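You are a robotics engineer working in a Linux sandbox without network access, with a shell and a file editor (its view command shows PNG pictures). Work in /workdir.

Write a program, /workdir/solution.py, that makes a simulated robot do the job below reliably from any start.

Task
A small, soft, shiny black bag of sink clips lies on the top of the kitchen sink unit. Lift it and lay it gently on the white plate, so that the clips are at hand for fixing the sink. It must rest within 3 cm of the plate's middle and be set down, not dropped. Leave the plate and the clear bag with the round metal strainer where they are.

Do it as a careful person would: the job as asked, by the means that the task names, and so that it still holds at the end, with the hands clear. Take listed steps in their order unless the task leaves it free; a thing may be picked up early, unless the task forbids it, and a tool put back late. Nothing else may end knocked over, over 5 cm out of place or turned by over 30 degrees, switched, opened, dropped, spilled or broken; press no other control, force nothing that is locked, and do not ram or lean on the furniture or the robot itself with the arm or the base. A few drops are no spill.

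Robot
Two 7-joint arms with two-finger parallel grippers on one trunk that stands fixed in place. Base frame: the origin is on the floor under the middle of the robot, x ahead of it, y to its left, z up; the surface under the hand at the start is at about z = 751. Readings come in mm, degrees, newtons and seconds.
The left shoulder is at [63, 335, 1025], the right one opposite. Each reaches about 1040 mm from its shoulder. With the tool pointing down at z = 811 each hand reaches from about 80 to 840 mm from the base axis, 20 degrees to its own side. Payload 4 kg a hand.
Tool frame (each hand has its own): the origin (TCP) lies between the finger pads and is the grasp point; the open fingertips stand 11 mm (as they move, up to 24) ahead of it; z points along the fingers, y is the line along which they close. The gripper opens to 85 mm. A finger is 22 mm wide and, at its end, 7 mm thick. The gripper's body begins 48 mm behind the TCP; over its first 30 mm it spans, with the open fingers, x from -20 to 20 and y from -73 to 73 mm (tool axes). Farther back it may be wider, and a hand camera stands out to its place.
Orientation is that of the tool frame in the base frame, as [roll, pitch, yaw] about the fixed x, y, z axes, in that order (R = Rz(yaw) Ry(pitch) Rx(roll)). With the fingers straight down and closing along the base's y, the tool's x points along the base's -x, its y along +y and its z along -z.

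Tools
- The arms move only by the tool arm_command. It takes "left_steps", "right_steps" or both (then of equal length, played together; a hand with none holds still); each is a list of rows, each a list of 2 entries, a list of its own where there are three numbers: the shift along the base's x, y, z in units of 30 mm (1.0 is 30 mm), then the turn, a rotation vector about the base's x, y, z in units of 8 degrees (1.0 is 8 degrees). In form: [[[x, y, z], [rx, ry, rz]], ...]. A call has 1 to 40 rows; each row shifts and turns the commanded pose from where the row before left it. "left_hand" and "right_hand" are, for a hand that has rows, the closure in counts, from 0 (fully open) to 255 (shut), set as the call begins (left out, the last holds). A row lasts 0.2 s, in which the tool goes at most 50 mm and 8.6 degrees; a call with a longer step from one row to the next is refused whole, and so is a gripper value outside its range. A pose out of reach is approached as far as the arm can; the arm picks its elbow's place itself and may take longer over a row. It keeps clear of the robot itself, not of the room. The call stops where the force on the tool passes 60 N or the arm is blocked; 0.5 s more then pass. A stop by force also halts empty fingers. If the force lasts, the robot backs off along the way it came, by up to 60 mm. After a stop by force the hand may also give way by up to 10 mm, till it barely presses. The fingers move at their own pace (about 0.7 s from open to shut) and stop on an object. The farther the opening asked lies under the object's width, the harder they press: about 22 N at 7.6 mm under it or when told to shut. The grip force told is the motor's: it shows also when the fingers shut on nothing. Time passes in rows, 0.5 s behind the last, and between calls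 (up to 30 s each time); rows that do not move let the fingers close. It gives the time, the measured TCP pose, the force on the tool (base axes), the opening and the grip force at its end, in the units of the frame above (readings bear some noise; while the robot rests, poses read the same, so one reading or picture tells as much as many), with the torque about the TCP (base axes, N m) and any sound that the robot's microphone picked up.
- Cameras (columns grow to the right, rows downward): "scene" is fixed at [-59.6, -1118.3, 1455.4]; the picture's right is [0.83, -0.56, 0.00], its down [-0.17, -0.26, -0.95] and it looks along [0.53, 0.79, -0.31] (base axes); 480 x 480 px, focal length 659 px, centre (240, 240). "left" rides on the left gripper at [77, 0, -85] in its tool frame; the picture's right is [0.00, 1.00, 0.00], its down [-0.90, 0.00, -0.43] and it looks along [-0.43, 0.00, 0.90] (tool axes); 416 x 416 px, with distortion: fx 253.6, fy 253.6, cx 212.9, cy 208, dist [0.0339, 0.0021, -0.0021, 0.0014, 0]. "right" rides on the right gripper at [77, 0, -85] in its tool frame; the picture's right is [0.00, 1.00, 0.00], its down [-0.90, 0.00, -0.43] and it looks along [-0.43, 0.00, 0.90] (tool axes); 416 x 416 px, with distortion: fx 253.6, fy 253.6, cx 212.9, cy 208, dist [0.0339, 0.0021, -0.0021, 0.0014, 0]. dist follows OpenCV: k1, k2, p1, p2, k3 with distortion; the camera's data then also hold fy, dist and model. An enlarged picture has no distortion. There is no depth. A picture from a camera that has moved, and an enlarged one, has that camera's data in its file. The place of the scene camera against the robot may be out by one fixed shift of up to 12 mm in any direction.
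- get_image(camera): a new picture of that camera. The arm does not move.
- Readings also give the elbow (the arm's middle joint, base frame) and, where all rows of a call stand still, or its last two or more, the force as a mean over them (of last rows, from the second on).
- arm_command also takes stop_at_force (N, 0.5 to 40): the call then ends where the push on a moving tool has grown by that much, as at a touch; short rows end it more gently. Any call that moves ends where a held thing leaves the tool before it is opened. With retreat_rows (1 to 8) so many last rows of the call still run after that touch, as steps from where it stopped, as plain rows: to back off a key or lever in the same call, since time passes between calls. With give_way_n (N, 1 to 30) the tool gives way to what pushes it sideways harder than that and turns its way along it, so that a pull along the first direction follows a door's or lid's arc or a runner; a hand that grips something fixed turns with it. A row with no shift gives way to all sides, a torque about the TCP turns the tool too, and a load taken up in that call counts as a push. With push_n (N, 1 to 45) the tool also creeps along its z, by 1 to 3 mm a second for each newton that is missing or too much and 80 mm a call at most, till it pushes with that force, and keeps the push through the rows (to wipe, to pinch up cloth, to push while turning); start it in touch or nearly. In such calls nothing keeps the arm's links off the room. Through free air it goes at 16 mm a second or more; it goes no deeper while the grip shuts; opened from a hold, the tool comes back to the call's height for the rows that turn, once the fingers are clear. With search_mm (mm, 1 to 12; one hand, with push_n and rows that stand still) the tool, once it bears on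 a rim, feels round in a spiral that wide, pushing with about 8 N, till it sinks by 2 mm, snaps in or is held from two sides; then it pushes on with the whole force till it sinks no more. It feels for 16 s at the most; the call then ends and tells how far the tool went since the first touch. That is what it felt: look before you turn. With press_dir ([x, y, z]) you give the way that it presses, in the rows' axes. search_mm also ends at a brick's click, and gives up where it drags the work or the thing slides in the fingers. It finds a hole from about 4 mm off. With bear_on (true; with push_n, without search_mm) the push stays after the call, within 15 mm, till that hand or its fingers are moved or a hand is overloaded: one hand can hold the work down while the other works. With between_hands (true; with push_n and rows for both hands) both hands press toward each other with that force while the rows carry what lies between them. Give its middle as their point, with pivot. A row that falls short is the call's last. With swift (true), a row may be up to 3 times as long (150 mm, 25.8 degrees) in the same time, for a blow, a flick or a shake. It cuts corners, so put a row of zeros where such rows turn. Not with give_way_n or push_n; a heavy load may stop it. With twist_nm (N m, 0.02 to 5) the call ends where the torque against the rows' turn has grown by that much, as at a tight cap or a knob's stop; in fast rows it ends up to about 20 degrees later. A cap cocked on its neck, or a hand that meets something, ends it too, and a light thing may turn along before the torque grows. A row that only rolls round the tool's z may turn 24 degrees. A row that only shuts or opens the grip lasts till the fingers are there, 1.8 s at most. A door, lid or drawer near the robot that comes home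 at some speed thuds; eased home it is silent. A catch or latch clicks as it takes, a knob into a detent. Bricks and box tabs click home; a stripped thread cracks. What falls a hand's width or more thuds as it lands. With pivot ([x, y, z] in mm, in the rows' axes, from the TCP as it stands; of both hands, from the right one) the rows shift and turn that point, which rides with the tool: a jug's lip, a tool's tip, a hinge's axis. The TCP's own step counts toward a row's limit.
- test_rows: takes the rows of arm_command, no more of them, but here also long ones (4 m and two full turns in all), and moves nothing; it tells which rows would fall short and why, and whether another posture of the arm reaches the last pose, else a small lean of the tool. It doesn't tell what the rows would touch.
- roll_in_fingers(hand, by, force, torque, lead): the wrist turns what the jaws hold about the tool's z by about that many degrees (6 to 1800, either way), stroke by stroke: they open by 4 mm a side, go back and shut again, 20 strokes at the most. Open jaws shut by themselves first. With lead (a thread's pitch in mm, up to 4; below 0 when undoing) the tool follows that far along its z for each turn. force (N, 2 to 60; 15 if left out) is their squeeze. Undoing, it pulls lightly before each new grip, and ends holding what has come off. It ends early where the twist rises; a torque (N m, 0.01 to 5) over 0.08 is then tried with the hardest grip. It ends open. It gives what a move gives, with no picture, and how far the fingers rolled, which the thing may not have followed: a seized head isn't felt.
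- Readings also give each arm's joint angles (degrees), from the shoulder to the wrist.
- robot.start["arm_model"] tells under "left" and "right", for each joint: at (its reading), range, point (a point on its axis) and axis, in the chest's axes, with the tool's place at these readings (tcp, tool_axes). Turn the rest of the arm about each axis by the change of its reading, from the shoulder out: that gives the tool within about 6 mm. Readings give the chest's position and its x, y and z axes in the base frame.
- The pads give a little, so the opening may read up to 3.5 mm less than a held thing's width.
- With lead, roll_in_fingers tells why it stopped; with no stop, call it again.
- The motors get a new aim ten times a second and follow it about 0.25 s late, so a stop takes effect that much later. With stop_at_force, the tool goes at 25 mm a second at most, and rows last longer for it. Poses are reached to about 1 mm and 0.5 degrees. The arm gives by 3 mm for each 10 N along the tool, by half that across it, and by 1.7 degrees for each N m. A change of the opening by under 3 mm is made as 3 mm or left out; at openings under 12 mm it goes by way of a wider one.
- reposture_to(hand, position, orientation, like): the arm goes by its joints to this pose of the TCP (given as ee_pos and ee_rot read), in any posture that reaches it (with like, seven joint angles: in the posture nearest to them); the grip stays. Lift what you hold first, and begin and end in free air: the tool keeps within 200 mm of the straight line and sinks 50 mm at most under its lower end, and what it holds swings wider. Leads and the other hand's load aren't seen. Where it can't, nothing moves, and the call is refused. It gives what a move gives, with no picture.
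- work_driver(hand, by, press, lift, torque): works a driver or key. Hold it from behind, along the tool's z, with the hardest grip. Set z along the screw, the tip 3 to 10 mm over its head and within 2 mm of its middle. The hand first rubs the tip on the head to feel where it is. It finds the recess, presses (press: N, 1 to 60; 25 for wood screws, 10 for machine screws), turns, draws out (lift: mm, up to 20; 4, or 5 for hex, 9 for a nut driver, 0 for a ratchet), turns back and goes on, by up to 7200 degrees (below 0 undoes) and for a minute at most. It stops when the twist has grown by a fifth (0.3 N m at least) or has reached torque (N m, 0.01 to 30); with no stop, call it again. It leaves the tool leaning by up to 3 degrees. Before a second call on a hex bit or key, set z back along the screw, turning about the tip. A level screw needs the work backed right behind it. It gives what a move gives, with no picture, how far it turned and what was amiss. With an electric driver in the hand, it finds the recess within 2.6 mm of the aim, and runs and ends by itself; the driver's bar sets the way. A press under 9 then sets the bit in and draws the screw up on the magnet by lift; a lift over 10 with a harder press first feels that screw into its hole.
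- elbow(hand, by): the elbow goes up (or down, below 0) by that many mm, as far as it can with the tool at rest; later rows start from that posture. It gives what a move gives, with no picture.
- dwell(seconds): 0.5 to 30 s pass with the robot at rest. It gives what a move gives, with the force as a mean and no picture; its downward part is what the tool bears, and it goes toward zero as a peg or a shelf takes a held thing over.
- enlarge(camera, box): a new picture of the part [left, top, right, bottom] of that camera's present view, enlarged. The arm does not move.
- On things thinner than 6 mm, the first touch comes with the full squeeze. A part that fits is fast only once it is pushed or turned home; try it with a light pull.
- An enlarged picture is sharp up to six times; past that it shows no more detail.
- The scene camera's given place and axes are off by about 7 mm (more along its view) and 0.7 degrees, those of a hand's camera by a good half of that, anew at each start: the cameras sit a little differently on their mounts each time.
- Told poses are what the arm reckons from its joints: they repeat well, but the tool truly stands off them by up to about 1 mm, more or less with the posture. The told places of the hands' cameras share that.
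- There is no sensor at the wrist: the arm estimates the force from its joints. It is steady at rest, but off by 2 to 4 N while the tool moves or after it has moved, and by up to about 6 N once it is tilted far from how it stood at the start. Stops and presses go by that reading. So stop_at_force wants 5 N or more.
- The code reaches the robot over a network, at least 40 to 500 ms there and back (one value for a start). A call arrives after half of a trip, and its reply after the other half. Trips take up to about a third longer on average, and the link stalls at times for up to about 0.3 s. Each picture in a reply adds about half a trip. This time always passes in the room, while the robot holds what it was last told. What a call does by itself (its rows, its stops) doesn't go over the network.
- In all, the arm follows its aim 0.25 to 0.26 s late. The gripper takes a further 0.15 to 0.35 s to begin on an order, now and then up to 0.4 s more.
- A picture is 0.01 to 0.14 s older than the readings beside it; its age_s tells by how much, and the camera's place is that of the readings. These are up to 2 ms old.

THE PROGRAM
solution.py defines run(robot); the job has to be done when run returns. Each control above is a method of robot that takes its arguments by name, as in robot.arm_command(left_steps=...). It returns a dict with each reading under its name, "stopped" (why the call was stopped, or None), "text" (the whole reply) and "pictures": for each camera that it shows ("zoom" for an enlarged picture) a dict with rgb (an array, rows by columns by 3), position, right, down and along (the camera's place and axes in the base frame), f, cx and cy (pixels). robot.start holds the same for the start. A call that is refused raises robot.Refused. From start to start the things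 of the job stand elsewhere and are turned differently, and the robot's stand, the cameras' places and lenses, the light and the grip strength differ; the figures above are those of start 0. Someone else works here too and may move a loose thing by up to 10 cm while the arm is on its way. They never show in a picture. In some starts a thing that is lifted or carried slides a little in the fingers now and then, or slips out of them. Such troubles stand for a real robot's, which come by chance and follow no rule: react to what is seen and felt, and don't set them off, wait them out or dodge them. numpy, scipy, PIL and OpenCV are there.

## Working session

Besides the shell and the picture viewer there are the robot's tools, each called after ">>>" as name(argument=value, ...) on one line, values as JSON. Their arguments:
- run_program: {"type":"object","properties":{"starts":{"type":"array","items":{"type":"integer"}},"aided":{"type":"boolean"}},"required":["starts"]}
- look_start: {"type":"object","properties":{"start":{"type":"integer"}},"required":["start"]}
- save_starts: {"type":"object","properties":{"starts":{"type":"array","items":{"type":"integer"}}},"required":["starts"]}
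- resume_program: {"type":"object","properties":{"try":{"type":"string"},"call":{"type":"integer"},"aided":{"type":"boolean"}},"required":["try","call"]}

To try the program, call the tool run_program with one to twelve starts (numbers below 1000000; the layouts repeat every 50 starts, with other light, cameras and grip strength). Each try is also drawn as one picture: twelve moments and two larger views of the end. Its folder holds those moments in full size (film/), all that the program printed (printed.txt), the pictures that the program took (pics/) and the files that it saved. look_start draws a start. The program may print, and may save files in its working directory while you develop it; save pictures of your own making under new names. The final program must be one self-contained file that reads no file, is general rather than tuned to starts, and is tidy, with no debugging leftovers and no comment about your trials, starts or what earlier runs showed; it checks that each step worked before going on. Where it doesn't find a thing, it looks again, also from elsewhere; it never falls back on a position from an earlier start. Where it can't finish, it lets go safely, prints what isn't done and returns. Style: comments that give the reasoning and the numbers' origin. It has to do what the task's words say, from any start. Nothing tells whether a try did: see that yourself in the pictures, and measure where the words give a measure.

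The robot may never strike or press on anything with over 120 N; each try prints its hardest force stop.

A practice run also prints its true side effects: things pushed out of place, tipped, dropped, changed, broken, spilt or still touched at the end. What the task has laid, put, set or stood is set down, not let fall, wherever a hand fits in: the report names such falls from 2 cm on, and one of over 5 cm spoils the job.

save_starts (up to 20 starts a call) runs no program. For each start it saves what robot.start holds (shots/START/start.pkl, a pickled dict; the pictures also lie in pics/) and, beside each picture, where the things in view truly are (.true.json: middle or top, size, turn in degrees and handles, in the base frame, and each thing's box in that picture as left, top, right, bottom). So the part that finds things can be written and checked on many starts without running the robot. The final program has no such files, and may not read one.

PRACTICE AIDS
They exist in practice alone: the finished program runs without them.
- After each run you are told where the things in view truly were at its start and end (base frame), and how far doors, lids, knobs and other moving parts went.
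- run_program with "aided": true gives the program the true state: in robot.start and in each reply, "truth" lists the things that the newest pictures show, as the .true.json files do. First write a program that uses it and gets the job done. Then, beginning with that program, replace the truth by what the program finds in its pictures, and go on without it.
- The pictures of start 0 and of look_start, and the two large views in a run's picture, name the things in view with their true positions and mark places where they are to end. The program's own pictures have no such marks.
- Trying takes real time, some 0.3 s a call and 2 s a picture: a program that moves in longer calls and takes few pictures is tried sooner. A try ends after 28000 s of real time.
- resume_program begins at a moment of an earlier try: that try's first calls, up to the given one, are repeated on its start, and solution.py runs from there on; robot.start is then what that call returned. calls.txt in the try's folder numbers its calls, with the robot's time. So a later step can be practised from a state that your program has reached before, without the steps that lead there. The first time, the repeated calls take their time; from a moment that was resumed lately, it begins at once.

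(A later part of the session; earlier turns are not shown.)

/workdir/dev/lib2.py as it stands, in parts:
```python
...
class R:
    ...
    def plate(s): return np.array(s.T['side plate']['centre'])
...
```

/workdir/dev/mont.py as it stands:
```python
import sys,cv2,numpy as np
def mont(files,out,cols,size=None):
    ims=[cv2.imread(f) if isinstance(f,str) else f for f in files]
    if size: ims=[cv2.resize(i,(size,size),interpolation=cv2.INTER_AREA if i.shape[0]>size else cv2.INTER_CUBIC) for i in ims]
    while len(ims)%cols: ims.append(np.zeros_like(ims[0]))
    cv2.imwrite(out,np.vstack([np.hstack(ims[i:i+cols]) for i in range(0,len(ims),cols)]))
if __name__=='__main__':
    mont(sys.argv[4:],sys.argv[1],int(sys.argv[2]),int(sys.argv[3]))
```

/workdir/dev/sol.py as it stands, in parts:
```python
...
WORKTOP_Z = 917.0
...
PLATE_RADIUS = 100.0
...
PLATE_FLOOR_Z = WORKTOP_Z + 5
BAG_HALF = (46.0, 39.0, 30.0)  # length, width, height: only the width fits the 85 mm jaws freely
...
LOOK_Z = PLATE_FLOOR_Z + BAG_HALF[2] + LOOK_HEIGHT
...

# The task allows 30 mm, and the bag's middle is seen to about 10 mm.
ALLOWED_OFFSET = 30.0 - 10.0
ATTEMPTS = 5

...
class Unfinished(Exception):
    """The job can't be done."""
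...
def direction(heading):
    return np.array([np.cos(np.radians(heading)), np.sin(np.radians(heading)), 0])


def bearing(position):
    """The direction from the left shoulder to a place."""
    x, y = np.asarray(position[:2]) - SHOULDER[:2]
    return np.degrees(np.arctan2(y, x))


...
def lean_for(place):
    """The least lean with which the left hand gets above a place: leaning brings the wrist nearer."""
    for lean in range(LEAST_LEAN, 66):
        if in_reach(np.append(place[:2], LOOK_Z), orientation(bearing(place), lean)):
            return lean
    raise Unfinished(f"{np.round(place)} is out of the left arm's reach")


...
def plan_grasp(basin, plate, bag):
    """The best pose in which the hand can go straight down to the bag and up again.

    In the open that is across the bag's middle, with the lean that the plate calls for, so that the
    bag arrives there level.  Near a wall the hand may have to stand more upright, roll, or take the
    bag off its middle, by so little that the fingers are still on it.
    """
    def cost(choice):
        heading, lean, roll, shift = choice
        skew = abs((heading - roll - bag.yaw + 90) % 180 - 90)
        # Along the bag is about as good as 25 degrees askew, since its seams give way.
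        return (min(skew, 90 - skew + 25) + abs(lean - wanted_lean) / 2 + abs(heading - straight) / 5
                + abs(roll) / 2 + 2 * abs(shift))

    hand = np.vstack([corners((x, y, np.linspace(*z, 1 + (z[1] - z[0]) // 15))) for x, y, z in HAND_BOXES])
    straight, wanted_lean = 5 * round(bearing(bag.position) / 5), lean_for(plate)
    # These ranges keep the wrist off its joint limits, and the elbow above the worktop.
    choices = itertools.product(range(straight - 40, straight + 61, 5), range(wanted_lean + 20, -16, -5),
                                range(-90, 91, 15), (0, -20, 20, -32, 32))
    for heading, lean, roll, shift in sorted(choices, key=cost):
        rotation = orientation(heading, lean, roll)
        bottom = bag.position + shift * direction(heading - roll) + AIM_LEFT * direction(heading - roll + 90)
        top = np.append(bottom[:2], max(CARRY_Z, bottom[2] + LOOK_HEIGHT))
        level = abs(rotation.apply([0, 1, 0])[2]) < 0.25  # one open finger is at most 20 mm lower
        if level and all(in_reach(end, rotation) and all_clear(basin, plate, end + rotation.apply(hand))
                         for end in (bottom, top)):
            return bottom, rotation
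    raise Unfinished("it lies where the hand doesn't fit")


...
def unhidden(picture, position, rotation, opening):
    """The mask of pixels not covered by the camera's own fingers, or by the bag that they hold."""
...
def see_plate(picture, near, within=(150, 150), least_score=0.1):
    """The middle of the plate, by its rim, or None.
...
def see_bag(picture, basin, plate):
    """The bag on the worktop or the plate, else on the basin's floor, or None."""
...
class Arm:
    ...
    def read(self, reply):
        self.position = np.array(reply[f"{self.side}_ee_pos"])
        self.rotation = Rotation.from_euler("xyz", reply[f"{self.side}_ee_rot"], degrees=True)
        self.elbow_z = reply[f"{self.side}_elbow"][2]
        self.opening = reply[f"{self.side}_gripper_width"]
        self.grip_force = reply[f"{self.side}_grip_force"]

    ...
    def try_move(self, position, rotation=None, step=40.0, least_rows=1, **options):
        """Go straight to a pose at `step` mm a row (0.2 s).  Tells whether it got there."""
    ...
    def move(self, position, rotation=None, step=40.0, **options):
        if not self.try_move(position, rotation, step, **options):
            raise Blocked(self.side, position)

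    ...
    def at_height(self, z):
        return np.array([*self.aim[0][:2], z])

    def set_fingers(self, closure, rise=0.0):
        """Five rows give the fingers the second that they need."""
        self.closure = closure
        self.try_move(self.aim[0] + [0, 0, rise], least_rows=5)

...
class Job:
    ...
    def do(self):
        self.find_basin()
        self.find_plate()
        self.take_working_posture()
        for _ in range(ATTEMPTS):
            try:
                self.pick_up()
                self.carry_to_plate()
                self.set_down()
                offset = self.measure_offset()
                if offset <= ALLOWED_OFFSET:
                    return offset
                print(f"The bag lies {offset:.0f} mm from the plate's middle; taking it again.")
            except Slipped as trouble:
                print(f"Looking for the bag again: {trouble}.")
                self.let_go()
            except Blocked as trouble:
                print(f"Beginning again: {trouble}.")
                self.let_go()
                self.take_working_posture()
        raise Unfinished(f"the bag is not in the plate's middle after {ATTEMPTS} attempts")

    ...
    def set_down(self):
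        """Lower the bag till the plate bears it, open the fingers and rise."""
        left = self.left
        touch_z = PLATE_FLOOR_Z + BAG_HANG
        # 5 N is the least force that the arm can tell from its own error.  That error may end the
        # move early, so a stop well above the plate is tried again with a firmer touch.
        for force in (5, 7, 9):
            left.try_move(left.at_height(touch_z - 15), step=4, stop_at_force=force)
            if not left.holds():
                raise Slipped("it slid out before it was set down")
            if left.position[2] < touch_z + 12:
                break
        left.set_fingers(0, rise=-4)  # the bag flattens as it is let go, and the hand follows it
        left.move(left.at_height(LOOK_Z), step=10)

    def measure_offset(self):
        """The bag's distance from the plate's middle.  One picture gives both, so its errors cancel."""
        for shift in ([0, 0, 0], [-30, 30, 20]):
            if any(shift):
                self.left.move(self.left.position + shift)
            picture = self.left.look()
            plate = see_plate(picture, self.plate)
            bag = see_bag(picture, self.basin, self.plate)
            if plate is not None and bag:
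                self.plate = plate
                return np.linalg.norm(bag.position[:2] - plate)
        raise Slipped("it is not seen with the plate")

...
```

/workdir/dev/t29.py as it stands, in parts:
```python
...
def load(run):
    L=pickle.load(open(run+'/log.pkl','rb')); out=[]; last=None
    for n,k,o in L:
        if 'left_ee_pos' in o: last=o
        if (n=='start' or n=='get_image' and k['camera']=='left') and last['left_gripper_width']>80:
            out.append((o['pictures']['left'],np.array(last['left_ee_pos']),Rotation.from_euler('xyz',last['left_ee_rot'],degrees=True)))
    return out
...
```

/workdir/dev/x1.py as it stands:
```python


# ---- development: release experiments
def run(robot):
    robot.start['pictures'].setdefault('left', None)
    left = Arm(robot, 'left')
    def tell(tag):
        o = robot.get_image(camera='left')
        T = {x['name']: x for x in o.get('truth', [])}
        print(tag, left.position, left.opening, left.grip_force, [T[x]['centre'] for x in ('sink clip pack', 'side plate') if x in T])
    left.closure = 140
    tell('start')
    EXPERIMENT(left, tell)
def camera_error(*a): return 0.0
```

```bash
cd /workdir && cat dev/ev.py; cat > dev/t42.py <<'EOF'
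import pickle,sys,glob,numpy as np
sys.path.insert(0,'dev')
from ev import *
from multiprocessing import Pool
def one(d):
    out=[]
    try: L=pickle.load(open(d+'/log.pkl','rb'))
    except Exception as e: return out
    if 'truth' not in L[0][2]: return out
    T0={x['name']:x for x in L[0][2]['truth']}
    if 'sink clip pack' not in T0: return out
    B=np.array(T0['sink clip pack']['centre'][:2])-[674,297]+[561,-18]
    st=L[0][2]; R=Rotation.from_euler('xyz',st['left_ee_rot'],degrees=True)
    ce=camera_error(st['pictures']['left'],np.array(st['left_ee_pos']),R)
    S=st; prev=[]; clos=0; held=0
    for i,(n,k,o) in enumerate(L):
        if 'left_ee_pos' in o: S=o
        if k.get('left_hand'): held=k['left_hand']
        if n=='get_image' and k['camera']=='left' and i>4 and L[i-1][0]=='arm_command' and L[i-2][1].get('left_hand')==0 and L[i-3][1].get('left_hand') and 'stop_at_force' in L[i-3][1]:
            T={x['name']:x for x in o['truth']}
            if len(set(T)&{'sink clip pack','side plate'})<2: continue
            b,pl=np.array(T['sink clip pack']['centre']),np.array(T['side plate']['centre'])
            R=Rotation.from_euler('xyz',S['left_ee_rot'],degrees=True); P=np.array(S['left_ee_pos'])
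            p=o['pictures']['left']; p=dict(p,position=p['position']+R.apply([0,ce,0]))
            p['unhidden']=unhidden(p,P,R,S['left_gripper_width'])
            sp=see_plate(p,pl[:2]); sb=see_bag(p,B,pl[:2])
            if sp is None or not sb: out.append((d,i,held,b[2],None,None,None,0)); continue
            h=bearing(pl); M=np.array([direction(h)[:2],direction(h+90)[:2]])
            out.append((d,i,held,b[2],M@(b[:2]-pl[:2]),M@(sb.position[:2]-sp),sb.fit,sb.yaw))
    return out
if __name__=='__main__':
    ds=[d for d in sorted(glob.glob('runs/0*')) if 13<=int(d[5:8])<=25]
    with Pool(8) as P: res=sum(P.map(one,ds),[])
    pickle.dump(res,open('dev/H.pkl','wb'))
    for d,i,h,z,t,m,f,y in res:
        if t is None: print(d,i,h,z,'not seen'); continue
        if h>140 or z>952 or np.linalg.norm(t)>14 or np.linalg.norm(m)>14: print(d[5:],i,h,z,'true',t.round(),round(np.linalg.norm(t)),'meas',m.round(),round(np.linalg.norm(m)),'fit %.2f'%f)
    ok=[r for r in res if r[4] is not None and r[3]<953]
    e=np.array([r[5]-r[4] for r in ok]); t=np.array([r[4] for r in ok]); print(len(ok),'err',e.mean(0),e.std(0),np.linalg.norm(e,axis=1).max(),'true',t.mean(0),t.std(0))
EOF
python dev/t42.py
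```

```text
import sys,re,glob,pickle; sys.path.insert(0,'/workdir/dev')
import numpy as np,cv2
from mont import mont
from sol import *
def views(d):
    L=pickle.load(open(d+'/log.pkl','rb')); S=L[0][2]; out=[]
    for i,(n,k,o) in enumerate(L):
        if 'left_ee_pos' in o: S=o
        for c,p in o.get('pictures',{}).items():
            if c=='scene': continue
            R=Rotation.from_euler('xyz',S[c+'_ee_rot'],degrees=True)
            out.append((i,c,dict(p,unhidden=unhidden(p,np.array(S[c+'_ee_pos']),R,S[c+'_gripper_width'])),S))
    return out
import json
def truth(d):
    i=int(d.split('start')[1])%50
    T=json.load(open(sorted(glob.glob(f'/workdir/shots/{i}/**/*scene*.true.json',recursive=True))[0]))
    T={x['name']:x for x in (T if isinstance(T,list) else T.get('things',T))}
    return np.array(T['sink clip pack']['centre']),np.array(T['side plate']['centre'][:2])
def shown(p): return (p['rgb']*(.5+.5*p['unhidden'][...,None])+(1-p['unhidden'][...,None])*np.array([0,50,0])).astype('uint8')[...,::-1].copy()
if __name__=='__main__':
    ims=[]
    for d in sorted(glob.glob(sys.argv[1])):
        b,pl=truth(d)
        for i,c,p,S in views(d):
            if i==0 or (c=='left' and S['left_ee_pos'][1]>200): continue
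            v=TopView(p,PLATE_RIM_Z,pl+[5,-7],(250,250),2.)
            f=[fit_outline([v],outline(r,r,r,8)) for r in (96,99,102)]
            print(d[5:],i,c,S[c+'_gripper_width'],round(np.linalg.norm(S[c+'_ee_pos'][:2]-pl)),[((m-pl).round().astype(int).tolist(),round(float(s),2),round(float(h),2)) for m,s,h in f])
            if c=='left': ims.append(shown(p))
    mont(ims[:18],'dev/m1.png',6,300)
013_start600 21 140 947.0 true [-0. 13.] 13 meas [-0. 17.] 17 fit 0.77
013_start600 35 140 948.0 true [-4. 13.] 14 meas [-6. 16.] 17 fit 0.70
013_start600 50 140 953.0 true [11. 11.] 15 meas [10. 15.] 18 fit 0.65
013_start600 64 140 956.0 true [2. 9.] 9 meas [ 1. 15.] 15 fit 0.73
013_start600 81 175 958.0 true [ 2. 17.] 17 meas [-4. 22.] 22 fit 0.57
013_start608 21 140 955.0 true [  2. -29.] 29 meas [ -2. -29.] 29 fit 0.62
013_start608 43 140 956.0 true [ 16. -25.] 30 meas [ 13. -30.] 33 fit 0.69
013_start608 64 140 956.0 true [  9. -15.] 18 meas [  7. -22.] 23 fit 0.68
013_start608 85 140 956.0 true [ 8. -8.] 11 meas [  7. -12.] 14 fit 0.70
014_start614 28 140 948.0 true [15.  2.] 16 meas [7. 4.] 8 fit 0.75
015_start712 33 140 948.0 true [-1. 10.] 10 meas [ 2. 15.] 15 fit 0.71
016_start801 39 140 948.0 true [ 4. 11.] 12 meas [ 4. 15.] 15 fit 0.69
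016_start802 40 175 951.0 true [ 7. 19.] 20 meas [ 5. 18.] 19 fit 0.64
016_start811 28 210 951.0 true [ 2. -8.] 9 meas [ 1. -9.] 9 fit 0.79
019_start1000 45 175 945.0 true [ 8. -1.] 8 meas [ 9. -1.] 9 fit 0.72
019_start1001 35 140 949.0 true [16. -2.] 16 meas [17.  0.] 17 fit 0.69
019_start1005 61 140 950.0 true [-16.  -1.] 16 meas [-14.  -1.] 14 fit 0.62
020_start608 20 140 959.0 true [ 10. -14.] 17 meas [ -5. -14.] 15 fit 0.65
021_start1202 33 175 958.0 true [  1. -19.] 19 meas [ -7. -22.] 23 fit 0.62
021_start1202 45 140 1021.0 true [ 20. -33.] 38 meas [ -5. -30.] 31 fit 0.57
021_start1202 75 140 950.0 true [ -1. -16.] 16 meas [ -2. -15.] 15 fit 0.75
021_start1204 46 140 953.0 true [ -8. -21.] 22 meas [ -3. -22.] 22 fit 0.79
021_start1206 19 140 948.0 true [-3. 12.] 13 meas [-0. 15.] 15 fit 0.77
021_start1207 19 140 948.0 true [-2. 12.] 12 meas [-2. 15.] 15 fit 0.78
023_start1200 20 140 955.0 true [ -1. -19.] 19 meas [  9. -20.] 22 fit 0.74
023_start1200 43 140 954.0 true [-15. -22.] 26 meas [ -8. -25.] 27 fit 0.72
023_start1200 55 140 954.0 true [-14. -22.] 26 meas [ -3. -30.] 30 fit 0.74
023_start1200 67 140 953.0 true [-10. -15.] 18 meas [ -0. -17.] 17 fit 0.76
023_start1201 36 175 958.0 true [  3. -26.] 26 meas [  2. -21.] 21 fit 0.60
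023_start1201 49 140 953.0 true [ 9. -9.] 13 meas [ 10. -12.] 15 fit 0.74
023_start1202 20 140 951.0 true [  7. -13.] 15 meas [  6. -11.] 13 fit 0.78
023_start1204 22 175 955.0 true [ -2. -21.] 21 meas [  1. -23.] 23 fit 0.66
023_start1204 43 140 959.0 true [  1. -35.] 35 meas [  5. -37.] 37 fit 0.65
023_start1204 58 175 1057.0 true [-5. 16.] 17 meas [96. 57.] 112 fit 0.64
023_start1204 75 140 1058.0 true [-7. 15.] 17 meas [87. 52.] 102 fit 0.65
023_start1205 20 140 949.0 true [ -3. -12.] 13 meas [  8. -12.] 15 fit 0.77
023_start1410 20 140 948.0 true [14.  7.] 16 meas [8. 6.] 9 fit 0.78
023_start1416 20 140 951.0 true [ -3. -16.] 17 meas [-2. -9.] 9 fit 0.81
023_start608 20 140 951.0 true [ 14. -10.] 17 meas [10. -7.] 12 fit 0.78
024_start1200 20 140 950.0 true [  1. -13.] 13 meas [  5. -13.] 14 fit 0.81
024_start1201 20 140 949.0 true [ -1. -16.] 16 meas [ -3. -13.] 13 fit 0.80
024_start1204 20 140 951.0 true [ -1. -13.] 13 meas [  0. -14.] 14 fit 0.83
024_start1418 20 140 948.0 true [-2. 13.] 13 meas [-4. 18.] 18 fit 0.71
025_start1505 22 140 951.0 true [  5. -56.] 57 meas [  4. -58.] 58 fit 0.73
025_start1506 23 140 957.0 true [-25. -71.] 75 meas [-23. -61.] 65 fit 0.69
025_start1506 35 140 1010.0 true [  1. -24.] 24 meas [ 40. -40.] 57 fit 0.56
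025_start1506 99 140 949.0 true [-15.   5.] 16 meas [-13.   4.] 13 fit 0.74
025_start1517 29 140 955.0 true [-5. 15.] 16 meas [-6. 19.] 20 fit 0.66
025_start1517 41 140 958.0 true [ 8. 19.] 20 meas [25. 24.] 35 fit 0.51
025_start1517 71 140 955.0 true [-13.   1.] 13 meas [-12.   3.] 12 fit 0.63
025_start410 23 140 950.0 true [-34.  37.] 50 meas [-43.  46.] 63 fit 0.67
025_start818 27 210 948.0 true [4. 6.] 7 meas [5. 7.] 9 fit 0.73
102 err [-1.03960317  1.43155209] [3.18256133 2.08883892] 12.722787546906842 true [2.03082291 0.98558687] [6.28201717 9.75882958]
```

```bash
cd /workdir && (cat dev/sol.py dev/x1.py; cat <<'EOF'
def EXPERIMENT(left, tell):
    left.set_fingers(0, rise=-4); tell('open')
    P = left.aim[0].copy()
    for k in range(2):
        for s in (-1, 1):
            left.move(P + left.rotation.apply([0, s*25, 0]), step=10); tell('side')
        left.move(P, step=10)
    left.move(left.at_height(LOOK_Z), step=10); tell('up')
    left.move(P + [0,0,15], step=10); tell('down')
    v = (left.rotation.apply([0, 0, 20])/30)
    rows = [[(-v).tolist(), [0,0,0]], [v.tolist(), [0,0,0]]]*8
    left.read(left.robot.arm_command(left_steps=rows)); tell('shaken')
    left.move(left.at_height(LOOK_Z), step=10); tell('up')
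    left.move(P, step=10); tell('down')
    left.set_fingers(255, rise=10); tell('shut')
    left.set_fingers(0, rise=-5); tell('open')
    left.move(left.at_height(LOOK_Z), step=10); tell('up')
EOF
) > solution.py
```

```text
(no output)
```

>>> resume_program(try="021_start1202", call=42, aided=true)

```text
start 1202: the program ran to its end; ended at 107 s after 29 calls; force stops 0; side effects: none; picture: runs/040_start1202/film.png
truly, at the start (base frame, mm): sink clip pack middle [624.0, 297.0, 947.0]; side plate middle [464.0, -355.0, 927.0], turned 165.0 degrees; strainer kit bag middle [370.0, 320.0, 935.0]; bagged sink strainer middle [370.0, 320.0, 928.0], turned -90.0 degrees
truly, at the end (base frame, mm): sink clip pack middle [470.0, -393.0, 953.0]; side plate middle [464.0, -355.0, 927.0], turned 165.0 degrees
start [ 455.4 -356.9  958.1] 41.2 13.5 [[461.0, -369.0, 965.0], [464.0, -355.0, 927.0]]
open [ 454.5 -357.3  952.2] 85.1 0.1 [[453.0, -382.0, 961.0], [464.0, -355.0, 927.0]]
side [ 477.3 -344.7  952.7] 85.1 0.3 [[475.0, -376.0, 961.0], [464.0, -355.0, 927.0]]
side [ 433.3 -369.1  953.4] 85.1 0.1 [[433.0, -393.0, 961.0], [464.0, -355.0, 927.0]]
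side [ 476.7 -344.6  953.2] 85.1 0.2 [[470.0, -381.0, 962.0], [464.0, -355.0, 927.0]]
side [ 433.1 -369.1  952.9] 85.1 0.8 [[449.0, -395.0, 957.0], [464.0, -355.0, 927.0]]
up [ 454.3 -356.4 1046.4] 85.1 0.0 [[452.0, -390.0, 957.0], [464.0, -355.0, 927.0]]
down [ 454.2 -356.7  968.2] 85.1 0.2 [[449.0, -388.0, 953.0], [464.0, -355.0, 927.0]]
shaken [ 454.7 -356.7  968.6] 85.1 0.4 [[448.0, -389.0, 952.0], [464.0, -355.0, 927.0]]
up [ 454.6 -356.3 1046. ] 85.1 0.1 [[450.0, -388.0, 954.0], [464.0, -355.0, 927.0]]
down [ 454.3 -356.4  953.2] 85.1 0.0 [[458.0, -388.0, 949.0], [464.0, -355.0, 927.0]]
shut [ 454.6 -357.5  966.4] 24.8 9.4 [[470.0, -389.0, 957.0], [464.0, -355.0, 927.0]]
open [ 454.4 -357.2  957.9] 85.1 0.0 [[470.0, -393.0, 953.0], [464.0, -355.0, 927.0]]
up [ 454.3 -356.6 1046.5] 85.1 0.1 [[470.0, -393.0, 953.0], [464.0, -355.0, 927.0]]
```

>>> resume_program(try="023_start1204", call=55, aided=true)

```text
start 1204: the program ran to its end; ended at 143 s after 29 calls; force stops 0; side effects: clip pack is still touched; picture: runs/041_start1204/film.png
truly, at the start (base frame, mm): sink clip pack middle [674.0, 347.0, 947.0]; side plate middle [464.0, -300.0, 927.0], turned -176.0 degrees; strainer kit bag middle [420.0, 370.0, 935.0]; bagged sink strainer middle [420.0, 370.0, 928.0], turned -90.0 degrees
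truly, at the end (base frame, mm): sink clip pack middle [473.0, -284.0, 1058.0]; side plate middle [464.0, -298.0, 927.0], turned -173.0 degrees
start [ 453.9 -296.5  962.6] 28.9 9.8 [[469.0, -296.0, 968.0], [464.0, -298.0, 927.0]]
open [ 453.9 -296.7  958.2] 81.9 0.0 [[476.0, -285.0, 969.0], [464.0, -298.0, 927.0]]
side [ 474.9 -283.3  958.7] 81.9 0.0 [[496.0, -272.0, 970.0], [464.0, -298.0, 927.0]]
side [ 432.9 -309.5  958. ] 81.9 0.0 [[455.0, -298.0, 969.0], [464.0, -298.0, 927.0]]
side [ 474.6 -283.7  958.1] 82.3 0.0 [[494.0, -272.0, 969.0], [464.0, -298.0, 927.0]]
side [ 433.  -309.   957.1] 82.3 0.0 [[453.0, -298.0, 969.0], [464.0, -298.0, 927.0]]
up [ 454.1 -296.  1046.3] 82.7 0.0 [[475.0, -285.0, 1058.0], [464.0, -298.0, 927.0]]
down [ 454.7 -296.8  971.9] 82.7 0.2 [[475.0, -285.0, 984.0], [464.0, -298.0, 927.0]]
shaken [ 454.  -295.8  973.4] 82.3 0.1 [[474.0, -285.0, 985.0], [464.0, -298.0, 927.0]]
up [ 455.  -295.9 1046.7] 82.7 0.0 [[474.0, -285.0, 1059.0], [464.0, -298.0, 927.0]]
down [ 454.4 -296.4  957.6] 82.7 0.2 [[474.0, -285.0, 970.0], [464.0, -298.0, 927.0]]
shut [ 454.1 -297.   968. ] 33.5 19.0 [[466.0, -294.0, 973.0], [464.0, -298.0, 927.0]]
open [ 454.  -296.9  962.8] 81.9 0.0 [[473.0, -285.0, 974.0], [464.0, -298.0, 927.0]]
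up [ 454.1 -296.  1047.5] 82.3 0.1 [[473.0, -284.0, 1058.0], [464.0, -298.0, 927.0]]
```

```bash
cd /workdir && python - <<'EOF'
s=open('dev/sol.py').read()
def rep(a,b):
    global s
    assert s.count(a)==1,a
    s=s.replace(a,b)
rep('''# The task allows 30 mm, and the bag's middle is seen to about 10 mm.
ALLOWED_OFFSET = 30.0 - 10.0
''','''# The task allows 30 mm, less twice the 3 mm to which the bag's place on the plate is seen.
ALLOWED_OFFSET = 30.0 - 2 * 3.0
''')
rep('''    straight, wanted_lean = 5 * round(bearing(bag.position) / 5), lean_for(plate)
''','''    straight, wanted_lean = 5 * round(bearing(bag.position) / 5), lean_for(plate)
    middle = bag.position
    if middle[2] > WORKTOP_Z and np.linalg.norm(middle[:2] - plate) < PLATE_RADIUS:
        middle = np.append(middle[:2], PLATE_FLOOR_Z + BAG_HALF[2])
''')
rep('''        bottom = bag.position + shift * direction''','''        bottom = middle + shift * direction''')
rep('''                offset = self.measure_offset()
''','''                offset = self.leave_bag()
''')
rep('''        """Lower the bag till the plate bears it, open the fingers and rise."""''','''        """Lower the bag till the plate bears it, and open the fingers."""''')
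rep('''        left.move(left.at_height(LOOK_Z), step=10)

    def measure_offset(self):
        """The bag's distance from the plate's middle.  One picture gives both, so its errors cancel."""
''','''
    def leave_bag(self):
        """Rise, make sure that the bag has stayed behind, and tell its distance from the plate's middle.

        A bag that is caught on a finger follows the hand's 40 mm step between two looks.  It is then
        lowered again and wiped off on the plate.
        """
        left = self.left
        low, high = left.aim[0], left.at_height(LOOK_Z)
        for _ in range(3):
            left.move(high, step=10)
            first = self.see_offset()
            left.move(left.aim[0] - 40 * direction(bearing(self.plate)), step=10)
            second = self.see_offset()
            if np.linalg.norm(second - first) < 25:
                return np.linalg.norm(first + second) / 2
            left.move(high, step=10)
            for side in (0, -25, 25, -25, 25, 0):  # that far the fingers stay over the plate's flat middle
                left.try_move(low + left.rotation.apply([0, side, 0]), step=5, stop_at_force=10)
        raise Unfinished("it is caught on a finger")

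    def see_offset(self):
        """From the plate's middle to the bag's.  One picture gives both, so its errors cancel."""
''')
rep('''                return np.linalg.norm(bag.position[:2] - plate)
''','''                return bag.position[:2] - plate
''')
open('dev/sol.py','w').write(s)
EOF
python - <<'EOF'
import pickle,numpy as np,json,glob
f=sorted(glob.glob('/workdir/shots/0/**/*scene*.true.json',recursive=True))[0]
print(open(f).read()[:1500])
EOF
cat > dev/x2.py <<'EOF'


# ---- development: resume at the release
import pickle as _pk
class _Log:
    def __init__(s, r):
        s.r = r; s.start = r.start; s.Refused = r.Refused; s.log = [('start', {}, r.start)]
    def __getattr__(s, n):
        def call(**k):
            o = getattr(s.r, n)(**k); s.log.append((n, k, o))
            T = {x['name']: x for x in o.get('truth', [])}
            print(n, o.get('left_ee_pos'), o.get('left_force'), o.get('left_gripper_width'), (o.get('stopped') or '')[:30], [T[x]['centre'] for x in ('sink clip pack', 'side plate') if x in T])
            return o
        return call
def camera_error(*a): return 0.0
def run(robot):
    for s in ('left', 'right'): robot.start['pictures'].setdefault(s, None)
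    job = Job(_Log(robot))
    job.left.closure = 140
    job.plate = job.left.position[:2].copy()
    job.basin = np.array(BASINS[int(np.round(job.plate[1] / 100))], float)
    see = job.see_offset
    def see_offset():
        o = see(); print('offset', o.round()); return o
    job.see_offset = see_offset
    job.left.set_fingers(0, rise=-4)
    try: print(job.leave_bag())
    except Exception as e: print(repr(e))
BASINS = {-4: (511, -18), -3: (561, 32)}
EOF
cat dev/sol.py dev/x2.py > solution.py
```

```text
{"time_s": 0.0, "things": [{"name": "sink clip pack", "centre": [674.0, 297.0, 947.0], "corners": [[739.0, 337.0, 946.0], [630.0, 355.0, 947.0], [609.0, 271.0, 935.0], [715.0, 238.0, 961.0]], "top_z": 978.0, "box": [144, 232, 195, 256]}, {"name": "side plate", "centre": [594.0, -336.0, 927.0], "size": [200.0, 197.0, 20.0], "yaw": -128.0, "tilt": 0, "foot_top_z": [917.0, 937.0], "box": [245, 324, 362, 380]}, {"name": "strainer kit bag", "centre": [420.0, 320.0, 935.0], "corners": [[537.0, 238.0, 957.0], [534.0, 411.0, 950.0], [299.0, 402.0, 949.0], [304.0, 229.0, 947.0]], "top_z": 957.0, "box": [10, 241, 129, 284]}, {"name": "bagged sink strainer", "centre": [420.0, 320.0, 928.0], "size": [76.0, 72.0, 19.0], "yaw": -90.0, "tilt": 0, "foot_top_z": [918.0, 938.0], "box": [53, 259, 88, 274]}]}
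```

>>> resume_program(try="021_start1202", call=42, aided=true)

```text
start 1202: the program ran to its end; ended at 84 s after 5 calls; force stops 0; side effects: clip pack is still touched; picture: runs/042_start1202/film.png
truly, at the start (base frame, mm): sink clip pack middle [624.0, 297.0, 947.0]; side plate middle [464.0, -355.0, 927.0], turned 165.0 degrees; strainer kit bag middle [370.0, 320.0, 935.0]; bagged sink strainer middle [370.0, 320.0, 928.0], turned -90.0 degrees
truly, at the end (base frame, mm): sink clip pack middle [424.0, -354.0, 1020.0]; side plate middle [464.0, -355.0, 927.0], turned 165.0 degrees
arm_command [454.6, -357.3, 952.5] [0.6, 0.8, 1.2] 85.1  [[452.0, -382.0, 961.0], [464.0, -355.0, 927.0]]
arm_command [455.1, -357.1, 1045.4] [0.6, 0.5, -1.3] 84.8  [[445.0, -388.0, 1021.0], [464.0, -355.0, 927.0]]
get_image None None None  [[445.0, -388.0, 1021.0], [464.0, -355.0, 927.0]]
offset [-30. -11.]
arm_command [433.7, -323.1, 1045.1] [1.1, -0.3, -1.5] 84.8  [[424.0, -354.0, 1021.0], [464.0, -355.0, 927.0]]
get_image None None None  [[424.0, -354.0, 1020.0], [464.0, -355.0, 927.0]]
offset [-51. -16.]
42.934247915128445
```

>>> resume_program(try="023_start1204", call=55, aided=true)

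```text
start 1204: the program ran to its end; ended at 142 s after 18 calls; force stops 0; side effects: clip pack is still touched; picture: runs/043_start1204/film.png
truly, at the start (base frame, mm): sink clip pack middle [674.0, 347.0, 947.0]; side plate middle [464.0, -300.0, 927.0], turned -176.0 degrees; strainer kit bag middle [420.0, 370.0, 935.0]; bagged sink strainer middle [420.0, 370.0, 928.0], turned -90.0 degrees
truly, at the end (base frame, mm): sink clip pack middle [441.0, -255.0, 1078.0]; side plate middle [464.0, -298.0, 927.0], turned -173.0 degrees
arm_command [453.9, -296.5, 958.0] [-1.1, -1.4, 2.2] 81.5  [[476.0, -285.0, 968.0], [464.0, -298.0, 927.0]]
arm_command [454.5, -296.1, 1046.3] [-0.7, -0.9, -1.1] 82.3  [[475.0, -285.0, 1057.0], [464.0, -298.0, 927.0]]
get_image None None None  [[475.0, -285.0, 1057.0], [464.0, -298.0, 927.0]]
offset [ 99. -48.]
arm_command [432.4, -262.6, 1046.2] [-1.4, -2.2, 1.9] 82.3  [[453.0, -251.0, 1057.0], [464.0, -298.0, 927.0]]
get_image None None None  [[454.0, -251.0, 1057.0], [464.0, -298.0, 927.0]]
arm_command [402.6, -232.5, 1065.5] [0.1, -3.4, -0.7] 82.3  [[424.0, -221.0, 1076.0], [464.0, -298.0, 927.0]]
get_image None None None  [[424.0, -221.0, 1076.0], [464.0, -298.0, 927.0]]
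offset [60.  6.]
arm_command [454.2, -296.3, 1045.3] [-1.0, -0.3, 0.6] 82.7  [[475.0, -285.0, 1057.0], [464.0, -298.0, 927.0]]
arm_command [454.2, -296.8, 957.8] [-2.3, -1.1, 0.8] 82.7  [[475.0, -286.0, 969.0], [464.0, -298.0, 927.0]]
arm_command [474.5, -283.4, 958.4] [-1.6, -1.3, 1.2] 82.7  [[494.0, -273.0, 970.0], [464.0, -298.0, 927.0]]
arm_command [432.4, -309.7, 958.4] [-1.4, -2.0, -0.2] 82.7  [[453.0, -299.0, 970.0], [464.0, -298.0, 927.0]]
arm_command [473.6, -283.9, 958.1] [-3.2, -1.8, 0.3] 82.7  [[493.0, -273.0, 970.0], [464.0, -298.0, 927.0]]
arm_command [432.3, -310.2, 958.1] [-1.0, -2.1, -1.8] 82.7  [[452.0, -299.0, 970.0], [464.0, -298.0, 927.0]]
arm_command [452.3, -296.6, 958.4] [-2.1, -2.1, -0.3] 82.7  [[472.0, -285.0, 970.0], [464.0, -298.0, 927.0]]
arm_command [453.4, -296.2, 1047.1] [-0.8, -3.0, -0.9] 82.7  [[472.0, -285.0, 1059.0], [464.0, -298.0, 927.0]]
get_image None None None  [[473.0, -285.0, 1059.0], [464.0, -298.0, 927.0]]
arm_command [422.7, -266.0, 1066.4] [-0.2, -1.1, -0.2] 82.7  [[442.0, -255.0, 1078.0], [464.0, -298.0, 927.0]]
get_image None None None  [[441.0, -255.0, 1078.0], [464.0, -298.0, 927.0]]
Slipped('it is not seen with the plate')
```

```bash
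cd /workdir && sed -i 's/follows the hand.s 40 mm step/follows the hand'"'"'s 60 mm step/; s/left.aim\[0\] - 40 \* direction(bearing(self.plate)), step=10/left.aim[0] - 60 * direction(bearing(self.plate)), step=15/' dev/sol.py && grep -n "60 mm step\|- 60 \*" dev/sol.py && cat dev/sol.py dev/x2.py > solution.py
```

```text
609:        A bag that is caught on a finger follows the hand's 60 mm step between two looks.  It is then
617:            left.move(left.aim[0] - 60 * direction(bearing(self.plate)), step=15)
```

>>> resume_program(try="021_start1202", call=42, aided=true)

```text
start 1202: the program ran to its end; ended at 106 s after 16 calls; force stops 0; side effects: none; picture: runs/044_start1202/film.png
truly, at the start (base frame, mm): sink clip pack middle [624.0, 297.0, 947.0]; side plate middle [464.0, -355.0, 927.0], turned 165.0 degrees; strainer kit bag middle [370.0, 320.0, 935.0]; bagged sink strainer middle [370.0, 320.0, 928.0], turned -90.0 degrees
truly, at the end (base frame, mm): sink clip pack middle [458.0, -392.0, 956.0]; side plate middle [464.0, -355.0, 927.0], turned 165.0 degrees
arm_command [454.6, -357.3, 952.5] [0.6, 0.8, 1.2] 85.1  [[452.0, -382.0, 961.0], [464.0, -355.0, 927.0]]
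arm_command [455.1, -357.1, 1045.4] [0.6, 0.5, -1.3] 84.8  [[445.0, -388.0, 1021.0], [464.0, -355.0, 927.0]]
get_image None None None  [[445.0, -388.0, 1021.0], [464.0, -355.0, 927.0]]
offset [-30. -11.]
arm_command [424.6, -306.0, 1045.6] [1.6, -0.1, -1.8] 84.8  [[415.0, -337.0, 1021.0], [464.0, -355.0, 927.0]]
get_image None None None  [[415.0, -337.0, 1020.0], [464.0, -355.0, 927.0]]
offset [-60.   2.]
arm_command [455.9, -357.5, 1045.3] [1.2, 0.0, -1.5] 84.8  [[446.0, -389.0, 1020.0], [464.0, -355.0, 927.0]]
arm_command [455.0, -357.1, 952.1] [0.6, 0.1, 1.1] 85.1  [[452.0, -390.0, 960.0], [464.0, -355.0, 927.0]]
arm_command [476.8, -344.2, 953.3] [-0.5, -1.4, 1.6] 85.1  [[472.0, -380.0, 961.0], [464.0, -355.0, 927.0]]
arm_command [433.5, -369.6, 952.6] [1.7, 1.3, -0.1] 85.1  [[452.0, -393.0, 957.0], [464.0, -355.0, 927.0]]
arm_command [477.2, -344.9, 953.0] [0.1, -0.1, 0.6] 85.1  [[475.0, -381.0, 958.0], [464.0, -355.0, 927.0]]
arm_command [433.6, -369.2, 952.0] [1.5, 0.5, 0.4] 85.1  [[458.0, -394.0, 955.0], [464.0, -355.0, 927.0]]
arm_command [455.5, -356.5, 953.1] [0.7, 0.6, 0.6] 85.1  [[461.0, -390.0, 957.0], [464.0, -355.0, 927.0]]
arm_command [455.6, -356.8, 1045.6] [1.1, -0.4, -0.1] 85.1  [[458.0, -392.0, 956.0], [464.0, -355.0, 927.0]]
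get_image None None None  [[458.0, -392.0, 956.0], [464.0, -355.0, 927.0]]
offset [ -8. -52.]
arm_command [424.2, -305.0, 1045.6] [0.6, 0.3, 0.8] 85.1  [[458.0, -392.0, 956.0], [464.0, -355.0, 927.0]]
get_image None None None  [[458.0, -392.0, 956.0], [464.0, -355.0, 927.0]]
offset [ -4. -45.]
48.820656434000455
```

>>> resume_program(try="025_start1506", call=32, aided=true)

```text
start 1506: the program ran to its end; ended at 93 s after 16 calls; force stops 0; side effects: none; picture: runs/045_start1506/film.png
truly, at the start (base frame, mm): sink clip pack middle [624.0, 297.0, 947.0]; side plate middle [542.0, -335.0, 927.0], turned -58.0 degrees; strainer kit bag middle [370.0, 320.0, 935.0]; bagged sink strainer middle [370.0, 320.0, 928.0], turned -90.0 degrees
truly, at the end (base frame, mm): sink clip pack middle [530.0, -318.0, 951.0]; side plate middle [546.0, -326.0, 927.0], turned -54.0 degrees
arm_command [544.7, -328.6, 960.7] [-1.5, 0.0, 0.2] 85.2  [[541.0, -331.0, 955.0], [546.0, -326.0, 927.0]]
arm_command [544.9, -328.2, 1046.3] [-1.7, 3.1, -3.4] 85.2  [[526.0, -342.0, 1009.0], [546.0, -326.0, 927.0]]
get_image None None None  [[527.0, -341.0, 1010.0], [546.0, -326.0, 927.0]]
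offset [-12. -52.]
arm_command [509.7, -279.0, 1046.0] [-0.7, -0.3, -1.5] 85.2  [[489.0, -293.0, 1007.0], [546.0, -326.0, 927.0]]
get_image None None None  [[490.0, -293.0, 1007.0], [546.0, -326.0, 927.0]]
offset [-43.  -1.]
arm_command [545.4, -328.0, 1046.0] [-1.9, 1.7, -2.0] 85.2  [[522.0, -339.0, 1006.0], [546.0, -326.0, 927.0]]
arm_command [545.4, -327.3, 959.8] [-1.7, 0.9, -1.7] 85.2  [[532.0, -320.0, 952.0], [546.0, -326.0, 927.0]]
arm_command [564.8, -313.0, 960.0] [-3.1, 1.6, -3.9] 85.2  [[546.0, -305.0, 952.0], [546.0, -326.0, 927.0]]
arm_command [524.6, -342.7, 960.5] [-1.0, 3.4, -0.1] 85.2  [[512.0, -332.0, 952.0], [546.0, -326.0, 927.0]]
arm_command [565.1, -312.7, 959.6] [-1.5, -1.3, -0.5] 85.2  [[541.0, -302.0, 952.0], [546.0, -326.0, 927.0]]
arm_command [525.1, -343.4, 960.4] [0.2, 2.0, 0.9] 85.2  [[510.0, -335.0, 951.0], [546.0, -326.0, 927.0]]
arm_command [545.9, -327.9, 960.5] [-1.3, 1.1, -0.6] 85.2  [[528.0, -321.0, 949.0], [546.0, -326.0, 927.0]]
arm_command [546.0, -327.5, 1045.2] [-1.9, 1.3, 0.3] 85.2  [[530.0, -318.0, 951.0], [546.0, -326.0, 927.0]]
get_image None None None  [[530.0, -318.0, 951.0], [546.0, -326.0, 927.0]]
offset [-11.   6.]
arm_command [510.0, -280.3, 1045.2] [-0.3, -0.4, -1.7] 85.2  [[530.0, -318.0, 951.0], [546.0, -326.0, 927.0]]
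get_image None None None  [[530.0, -318.0, 951.0], [546.0, -326.0, 927.0]]
offset [-9.  5.]
11.841585520967149
```

```bash
cd /workdir && cp dev/sol.py dev/sol_v5.py && (cat dev/sol.py dev/fault.py; echo "KINDS=['plate','plate','slip','late','lift']; FRAC=(0.05,1)") > solution.py; cat dev/summ.py
```

```text
import pickle,json,glob,os,numpy as np
for n in sorted(int(os.path.basename(d)) for d in glob.glob('shots/*')):
    s=pickle.load(open(f'shots/{n}/start.pkl','rb'))
    t={}
    for c in ['scene','left','right']:
        for x in json.load(open(f'shots/{n}/pics/000_{c}.true.json'))['things']: t[x['name']]=x
    b=t['sink clip pack'];p=t['side plate'];k=t.get('strainer kit bag')
    c=np.array(b['corners']);e=c[0]-c[1];f=c[1]-c[2]
    print(n,'bag',b['centre'],b['top_z'],'L%.0f W%.0f yaw%.0f'%(np.linalg.norm(e),np.linalg.norm(f),np.degrees(np.arctan2(e[1],e[0]))),'plate',p['centre'],p['size'],p['foot_top_z'],'kit',k and k['centre'],'L',s['left_ee_pos'],'R',s['right_ee_pos'],'ch',s['chest position'][2],'sc',s['pictures']['scene']['position'], [n for n in t if n not in ('sink clip pack','side plate','strainer kit bag','bagged sink strainer')])
```

>>> run_program(starts=[1600,1601,1602,1603,1604,1605,1606,1607,1608,1609,1610,1611], aided=true)

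```text
start 1600: the program ran to its end; ended at 75 s after 39 calls; force stops 0; side effects: none; picture: runs/046_start1600/film.png
truly, at the start (base frame, mm): sink clip pack middle [674.0, 297.0, 947.0]; side plate middle [594.0, -336.0, 927.0], turned -128.0 degrees; strainer kit bag middle [420.0, 320.0, 935.0]; bagged sink strainer middle [420.0, 320.0, 928.0], turned -90.0 degrees
truly, at the end (base frame, mm): sink clip pack middle [600.0, -329.0, 949.0]; side plate middle [594.0, -336.0, 927.0], turned -128.0 degrees
fault late 0.5
Looking for the bag again: it slid out before it was set down.
Done: the bag lies 8 mm from the plate's middle.

start 1601: the program ran to its end; ended at 58 s after 30 calls; force stops 0; side effects: none; picture: runs/046_start1601/film.png
truly, at the start (base frame, mm): sink clip pack middle [674.0, 347.0, 947.0]; side plate middle [409.0, -300.0, 927.0], turned 175.0 degrees; strainer kit bag middle [420.0, 370.0, 935.0]; bagged sink strainer middle [420.0, 370.0, 928.0], turned -90.0 degrees
truly, at the end (base frame, mm): sink clip pack middle [404.0, -311.0, 949.0]; side plate middle [409.0, -300.0, 927.0], turned 175.0 degrees
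fault lift 0.1
Done: the bag lies 10 mm from the plate's middle.

start 1602: the program ran to its end; ended at 131 s after 58 calls; force stops 0; side effects: none; picture: runs/046_start1602/film.png
truly, at the start (base frame, mm): sink clip pack middle [624.0, 297.0, 947.0]; side plate middle [464.0, -355.0, 927.0], turned 165.0 degrees; strainer kit bag middle [370.0, 320.0, 935.0]; bagged sink strainer middle [370.0, 320.0, 928.0], turned -90.0 degrees
truly, at the end (base frame, mm): sink clip pack middle [468.0, -347.0, 949.0]; side plate middle [464.0, -355.0, 927.0], turned 165.0 degrees
fault slip 0.19
Looking for the bag again: it is not in the fingers.
The bag lies 26 mm from the plate's middle; taking it again.
Done: the bag lies 20 mm from the plate's middle.

start 1603: the program ran to its end; ended at 77 s after 41 calls; force stops 0; side effects: none; picture: runs/046_start1603/film.png
truly, at the start (base frame, mm): sink clip pack middle [724.0, 347.0, 947.0]; side plate middle [443.0, -272.0, 927.0], turned -87.0 degrees; strainer kit bag middle [470.0, 370.0, 935.0]; bagged sink strainer middle [470.0, 370.0, 928.0], turned -90.0 degrees
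truly, at the end (base frame, mm): sink clip pack middle [459.0, -278.0, 948.0]; side plate middle [443.0, -272.0, 927.0], turned -87.0 degrees
fault plate [-27.  35.   0.]
The bag lies 41 mm from the plate's middle; taking it again.
Done: the bag lies 19 mm from the plate's middle.

start 1604: the program ran to its end; ended at 74 s after 39 calls; force stops 0; side effects: none; picture: runs/046_start1604/film.png
truly, at the start (base frame, mm): sink clip pack middle [674.0, 347.0, 947.0]; side plate middle [464.0, -300.0, 927.0], turned -176.0 degrees; strainer kit bag middle [420.0, 370.0, 935.0]; bagged sink strainer middle [420.0, 370.0, 928.0], turned -90.0 degrees
truly, at the end (base frame, mm): sink clip pack middle [468.0, -303.0, 949.0]; side plate middle [464.0, -300.0, 927.0], turned -176.0 degrees
fault late 0.52
Looking for the bag again: it slid out before it was set down.
Done: the bag lies 6 mm from the plate's middle.

start 1605: the program ran to its end; ended at 90 s after 41 calls; force stops 0; side effects: none; picture: runs/046_start1605/film.png
truly, at the start (base frame, mm): sink clip pack middle [674.0, 347.0, 947.0]; side plate middle [665.0, -315.0, 927.0], turned 65.0 degrees; strainer kit bag middle [420.0, 370.0, 935.0]; bagged sink strainer middle [420.0, 370.0, 928.0], turned -90.0 degrees
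truly, at the end (base frame, mm): sink clip pack middle [668.0, -316.0, 949.0]; side plate middle [665.0, -315.0, 927.0], turned 65.0 degrees
fault plate [-57.  16.   0.]
The bag lies 53 mm from the plate's middle; taking it again.
Done: the bag lies 8 mm from the plate's middle.

start 1606: the program ran to its end; ended at 81 s after 41 calls; force stops 0; side effects: none; picture: runs/046_start1606/film.png
truly, at the start (base frame, mm): sink clip pack middle [624.0, 297.0, 947.0]; side plate middle [542.0, -335.0, 927.0], turned -58.0 degrees; strainer kit bag middle [370.0, 320.0, 935.0]; bagged sink strainer middle [370.0, 320.0, 928.0], turned -90.0 degrees
truly, at the end (base frame, mm): sink clip pack middle [544.0, -337.0, 949.0]; side plate middle [542.0, -335.0, 927.0], turned -58.0 degrees
fault plate [-19. -42.   0.]
The bag lies 52 mm from the plate's middle; taking it again.
Done: the bag lies 5 mm from the plate's middle.

start 1607: the program ran to its end; ended at 84 s after 41 calls; force stops 0; side effects: none; picture: runs/046_start1607/film.png
truly, at the start (base frame, mm): sink clip pack middle [724.0, 347.0, 947.0]; side plate middle [488.0, -311.0, 927.0], turned -180.0 degrees; strainer kit bag middle [470.0, 370.0, 935.0]; bagged sink strainer middle [470.0, 370.0, 928.0], turned -90.0 degrees
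truly, at the end (base frame, mm): sink clip pack middle [500.0, -318.0, 948.0]; side plate middle [488.0, -311.0, 927.0], turned -180.0 degrees
fault plate [-47.  -9.   0.]
The bag lies 49 mm from the plate's middle; taking it again.
Done: the bag lies 14 mm from the plate's middle.

start 1608: the program ran to its end; ended at 75 s after 38 calls; force stops 0; side effects: none; picture: runs/046_start1608/film.png
truly, at the start (base frame, mm): sink clip pack middle [624.0, 347.0, 947.0]; side plate middle [474.0, -317.0, 927.0], turned -153.0 degrees; strainer kit bag middle [370.0, 370.0, 935.0]; bagged sink strainer middle [370.0, 370.0, 928.0], turned -90.0 degrees
truly, at the end (base frame, mm): sink clip pack middle [486.0, -326.0, 949.0]; side plate middle [474.0, -317.0, 927.0], turned -153.0 degrees
fault slip 0.86
Looking for the bag again: it is not in the fingers.
Done: the bag lies 19 mm from the plate's middle.

start 1609: the program ran to its end; ended at 91 s after 43 calls; force stops 0; side effects: none; picture: runs/046_start1609/film.png
truly, at the start (base frame, mm): sink clip pack middle [724.0, 347.0, 947.0]; side plate middle [493.0, -303.0, 927.0], turned -155.0 degrees; strainer kit bag middle [470.0, 370.0, 935.0]; bagged sink strainer middle [470.0, 370.0, 928.0], turned -90.0 degrees
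truly, at the end (base frame, mm): sink clip pack middle [484.0, -310.0, 951.0]; side plate middle [500.0, -302.0, 927.0], turned -154.0 degrees
fault plate [-32. -67.   0.]
The bag lies 62 mm from the plate's middle; taking it again.
Done: the bag lies 17 mm from the plate's middle.

start 1610: the program ran to its end; ended at 77 s after 36 calls; force stops 0; side effects: none; picture: runs/046_start1610/film.png
truly, at the start (base frame, mm): sink clip pack middle [624.0, 397.0, 947.0]; side plate middle [354.0, -221.0, 927.0], turned 8.0 degrees; strainer kit bag middle [370.0, 420.0, 935.0]; bagged sink strainer middle [370.0, 420.0, 928.0], turned -90.0 degrees
truly, at the end (base frame, mm): sink clip pack middle [359.0, -222.0, 950.0]; side plate middle [354.0, -221.0, 927.0], turned 8.0 degrees
fault lift 0.15
Looking for the bag again: it is not in the fingers.
Done: the bag lies 7 mm from the plate's middle.

start 1611: the program ran to its end; ended at 62 s after 37 calls; force stops 0; side effects: none; picture: runs/046_start1611/film.png
truly, at the start (base frame, mm): sink clip pack middle [624.0, 347.0, 947.0]; side plate middle [328.0, -288.0, 927.0], turned -57.0 degrees; strainer kit bag middle [370.0, 370.0, 935.0]; bagged sink strainer middle [370.0, 370.0, 928.0], turned -90.0 degrees
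truly, at the end (base frame, mm): sink clip pack middle [354.0, -111.0, 772.0]; side plate middle [328.0, -288.0, 927.0], turned -57.0 degrees; strainer kit bag middle [370.0, 370.0, 935.0]; bagged sink strainer middle [370.0, 370.0, 928.0], turned -90.0 degrees
fault slip 0.82
Looking for the bag again: it is not in the fingers.
Not done: the bag is not laid on the plate, because it was not found.
```

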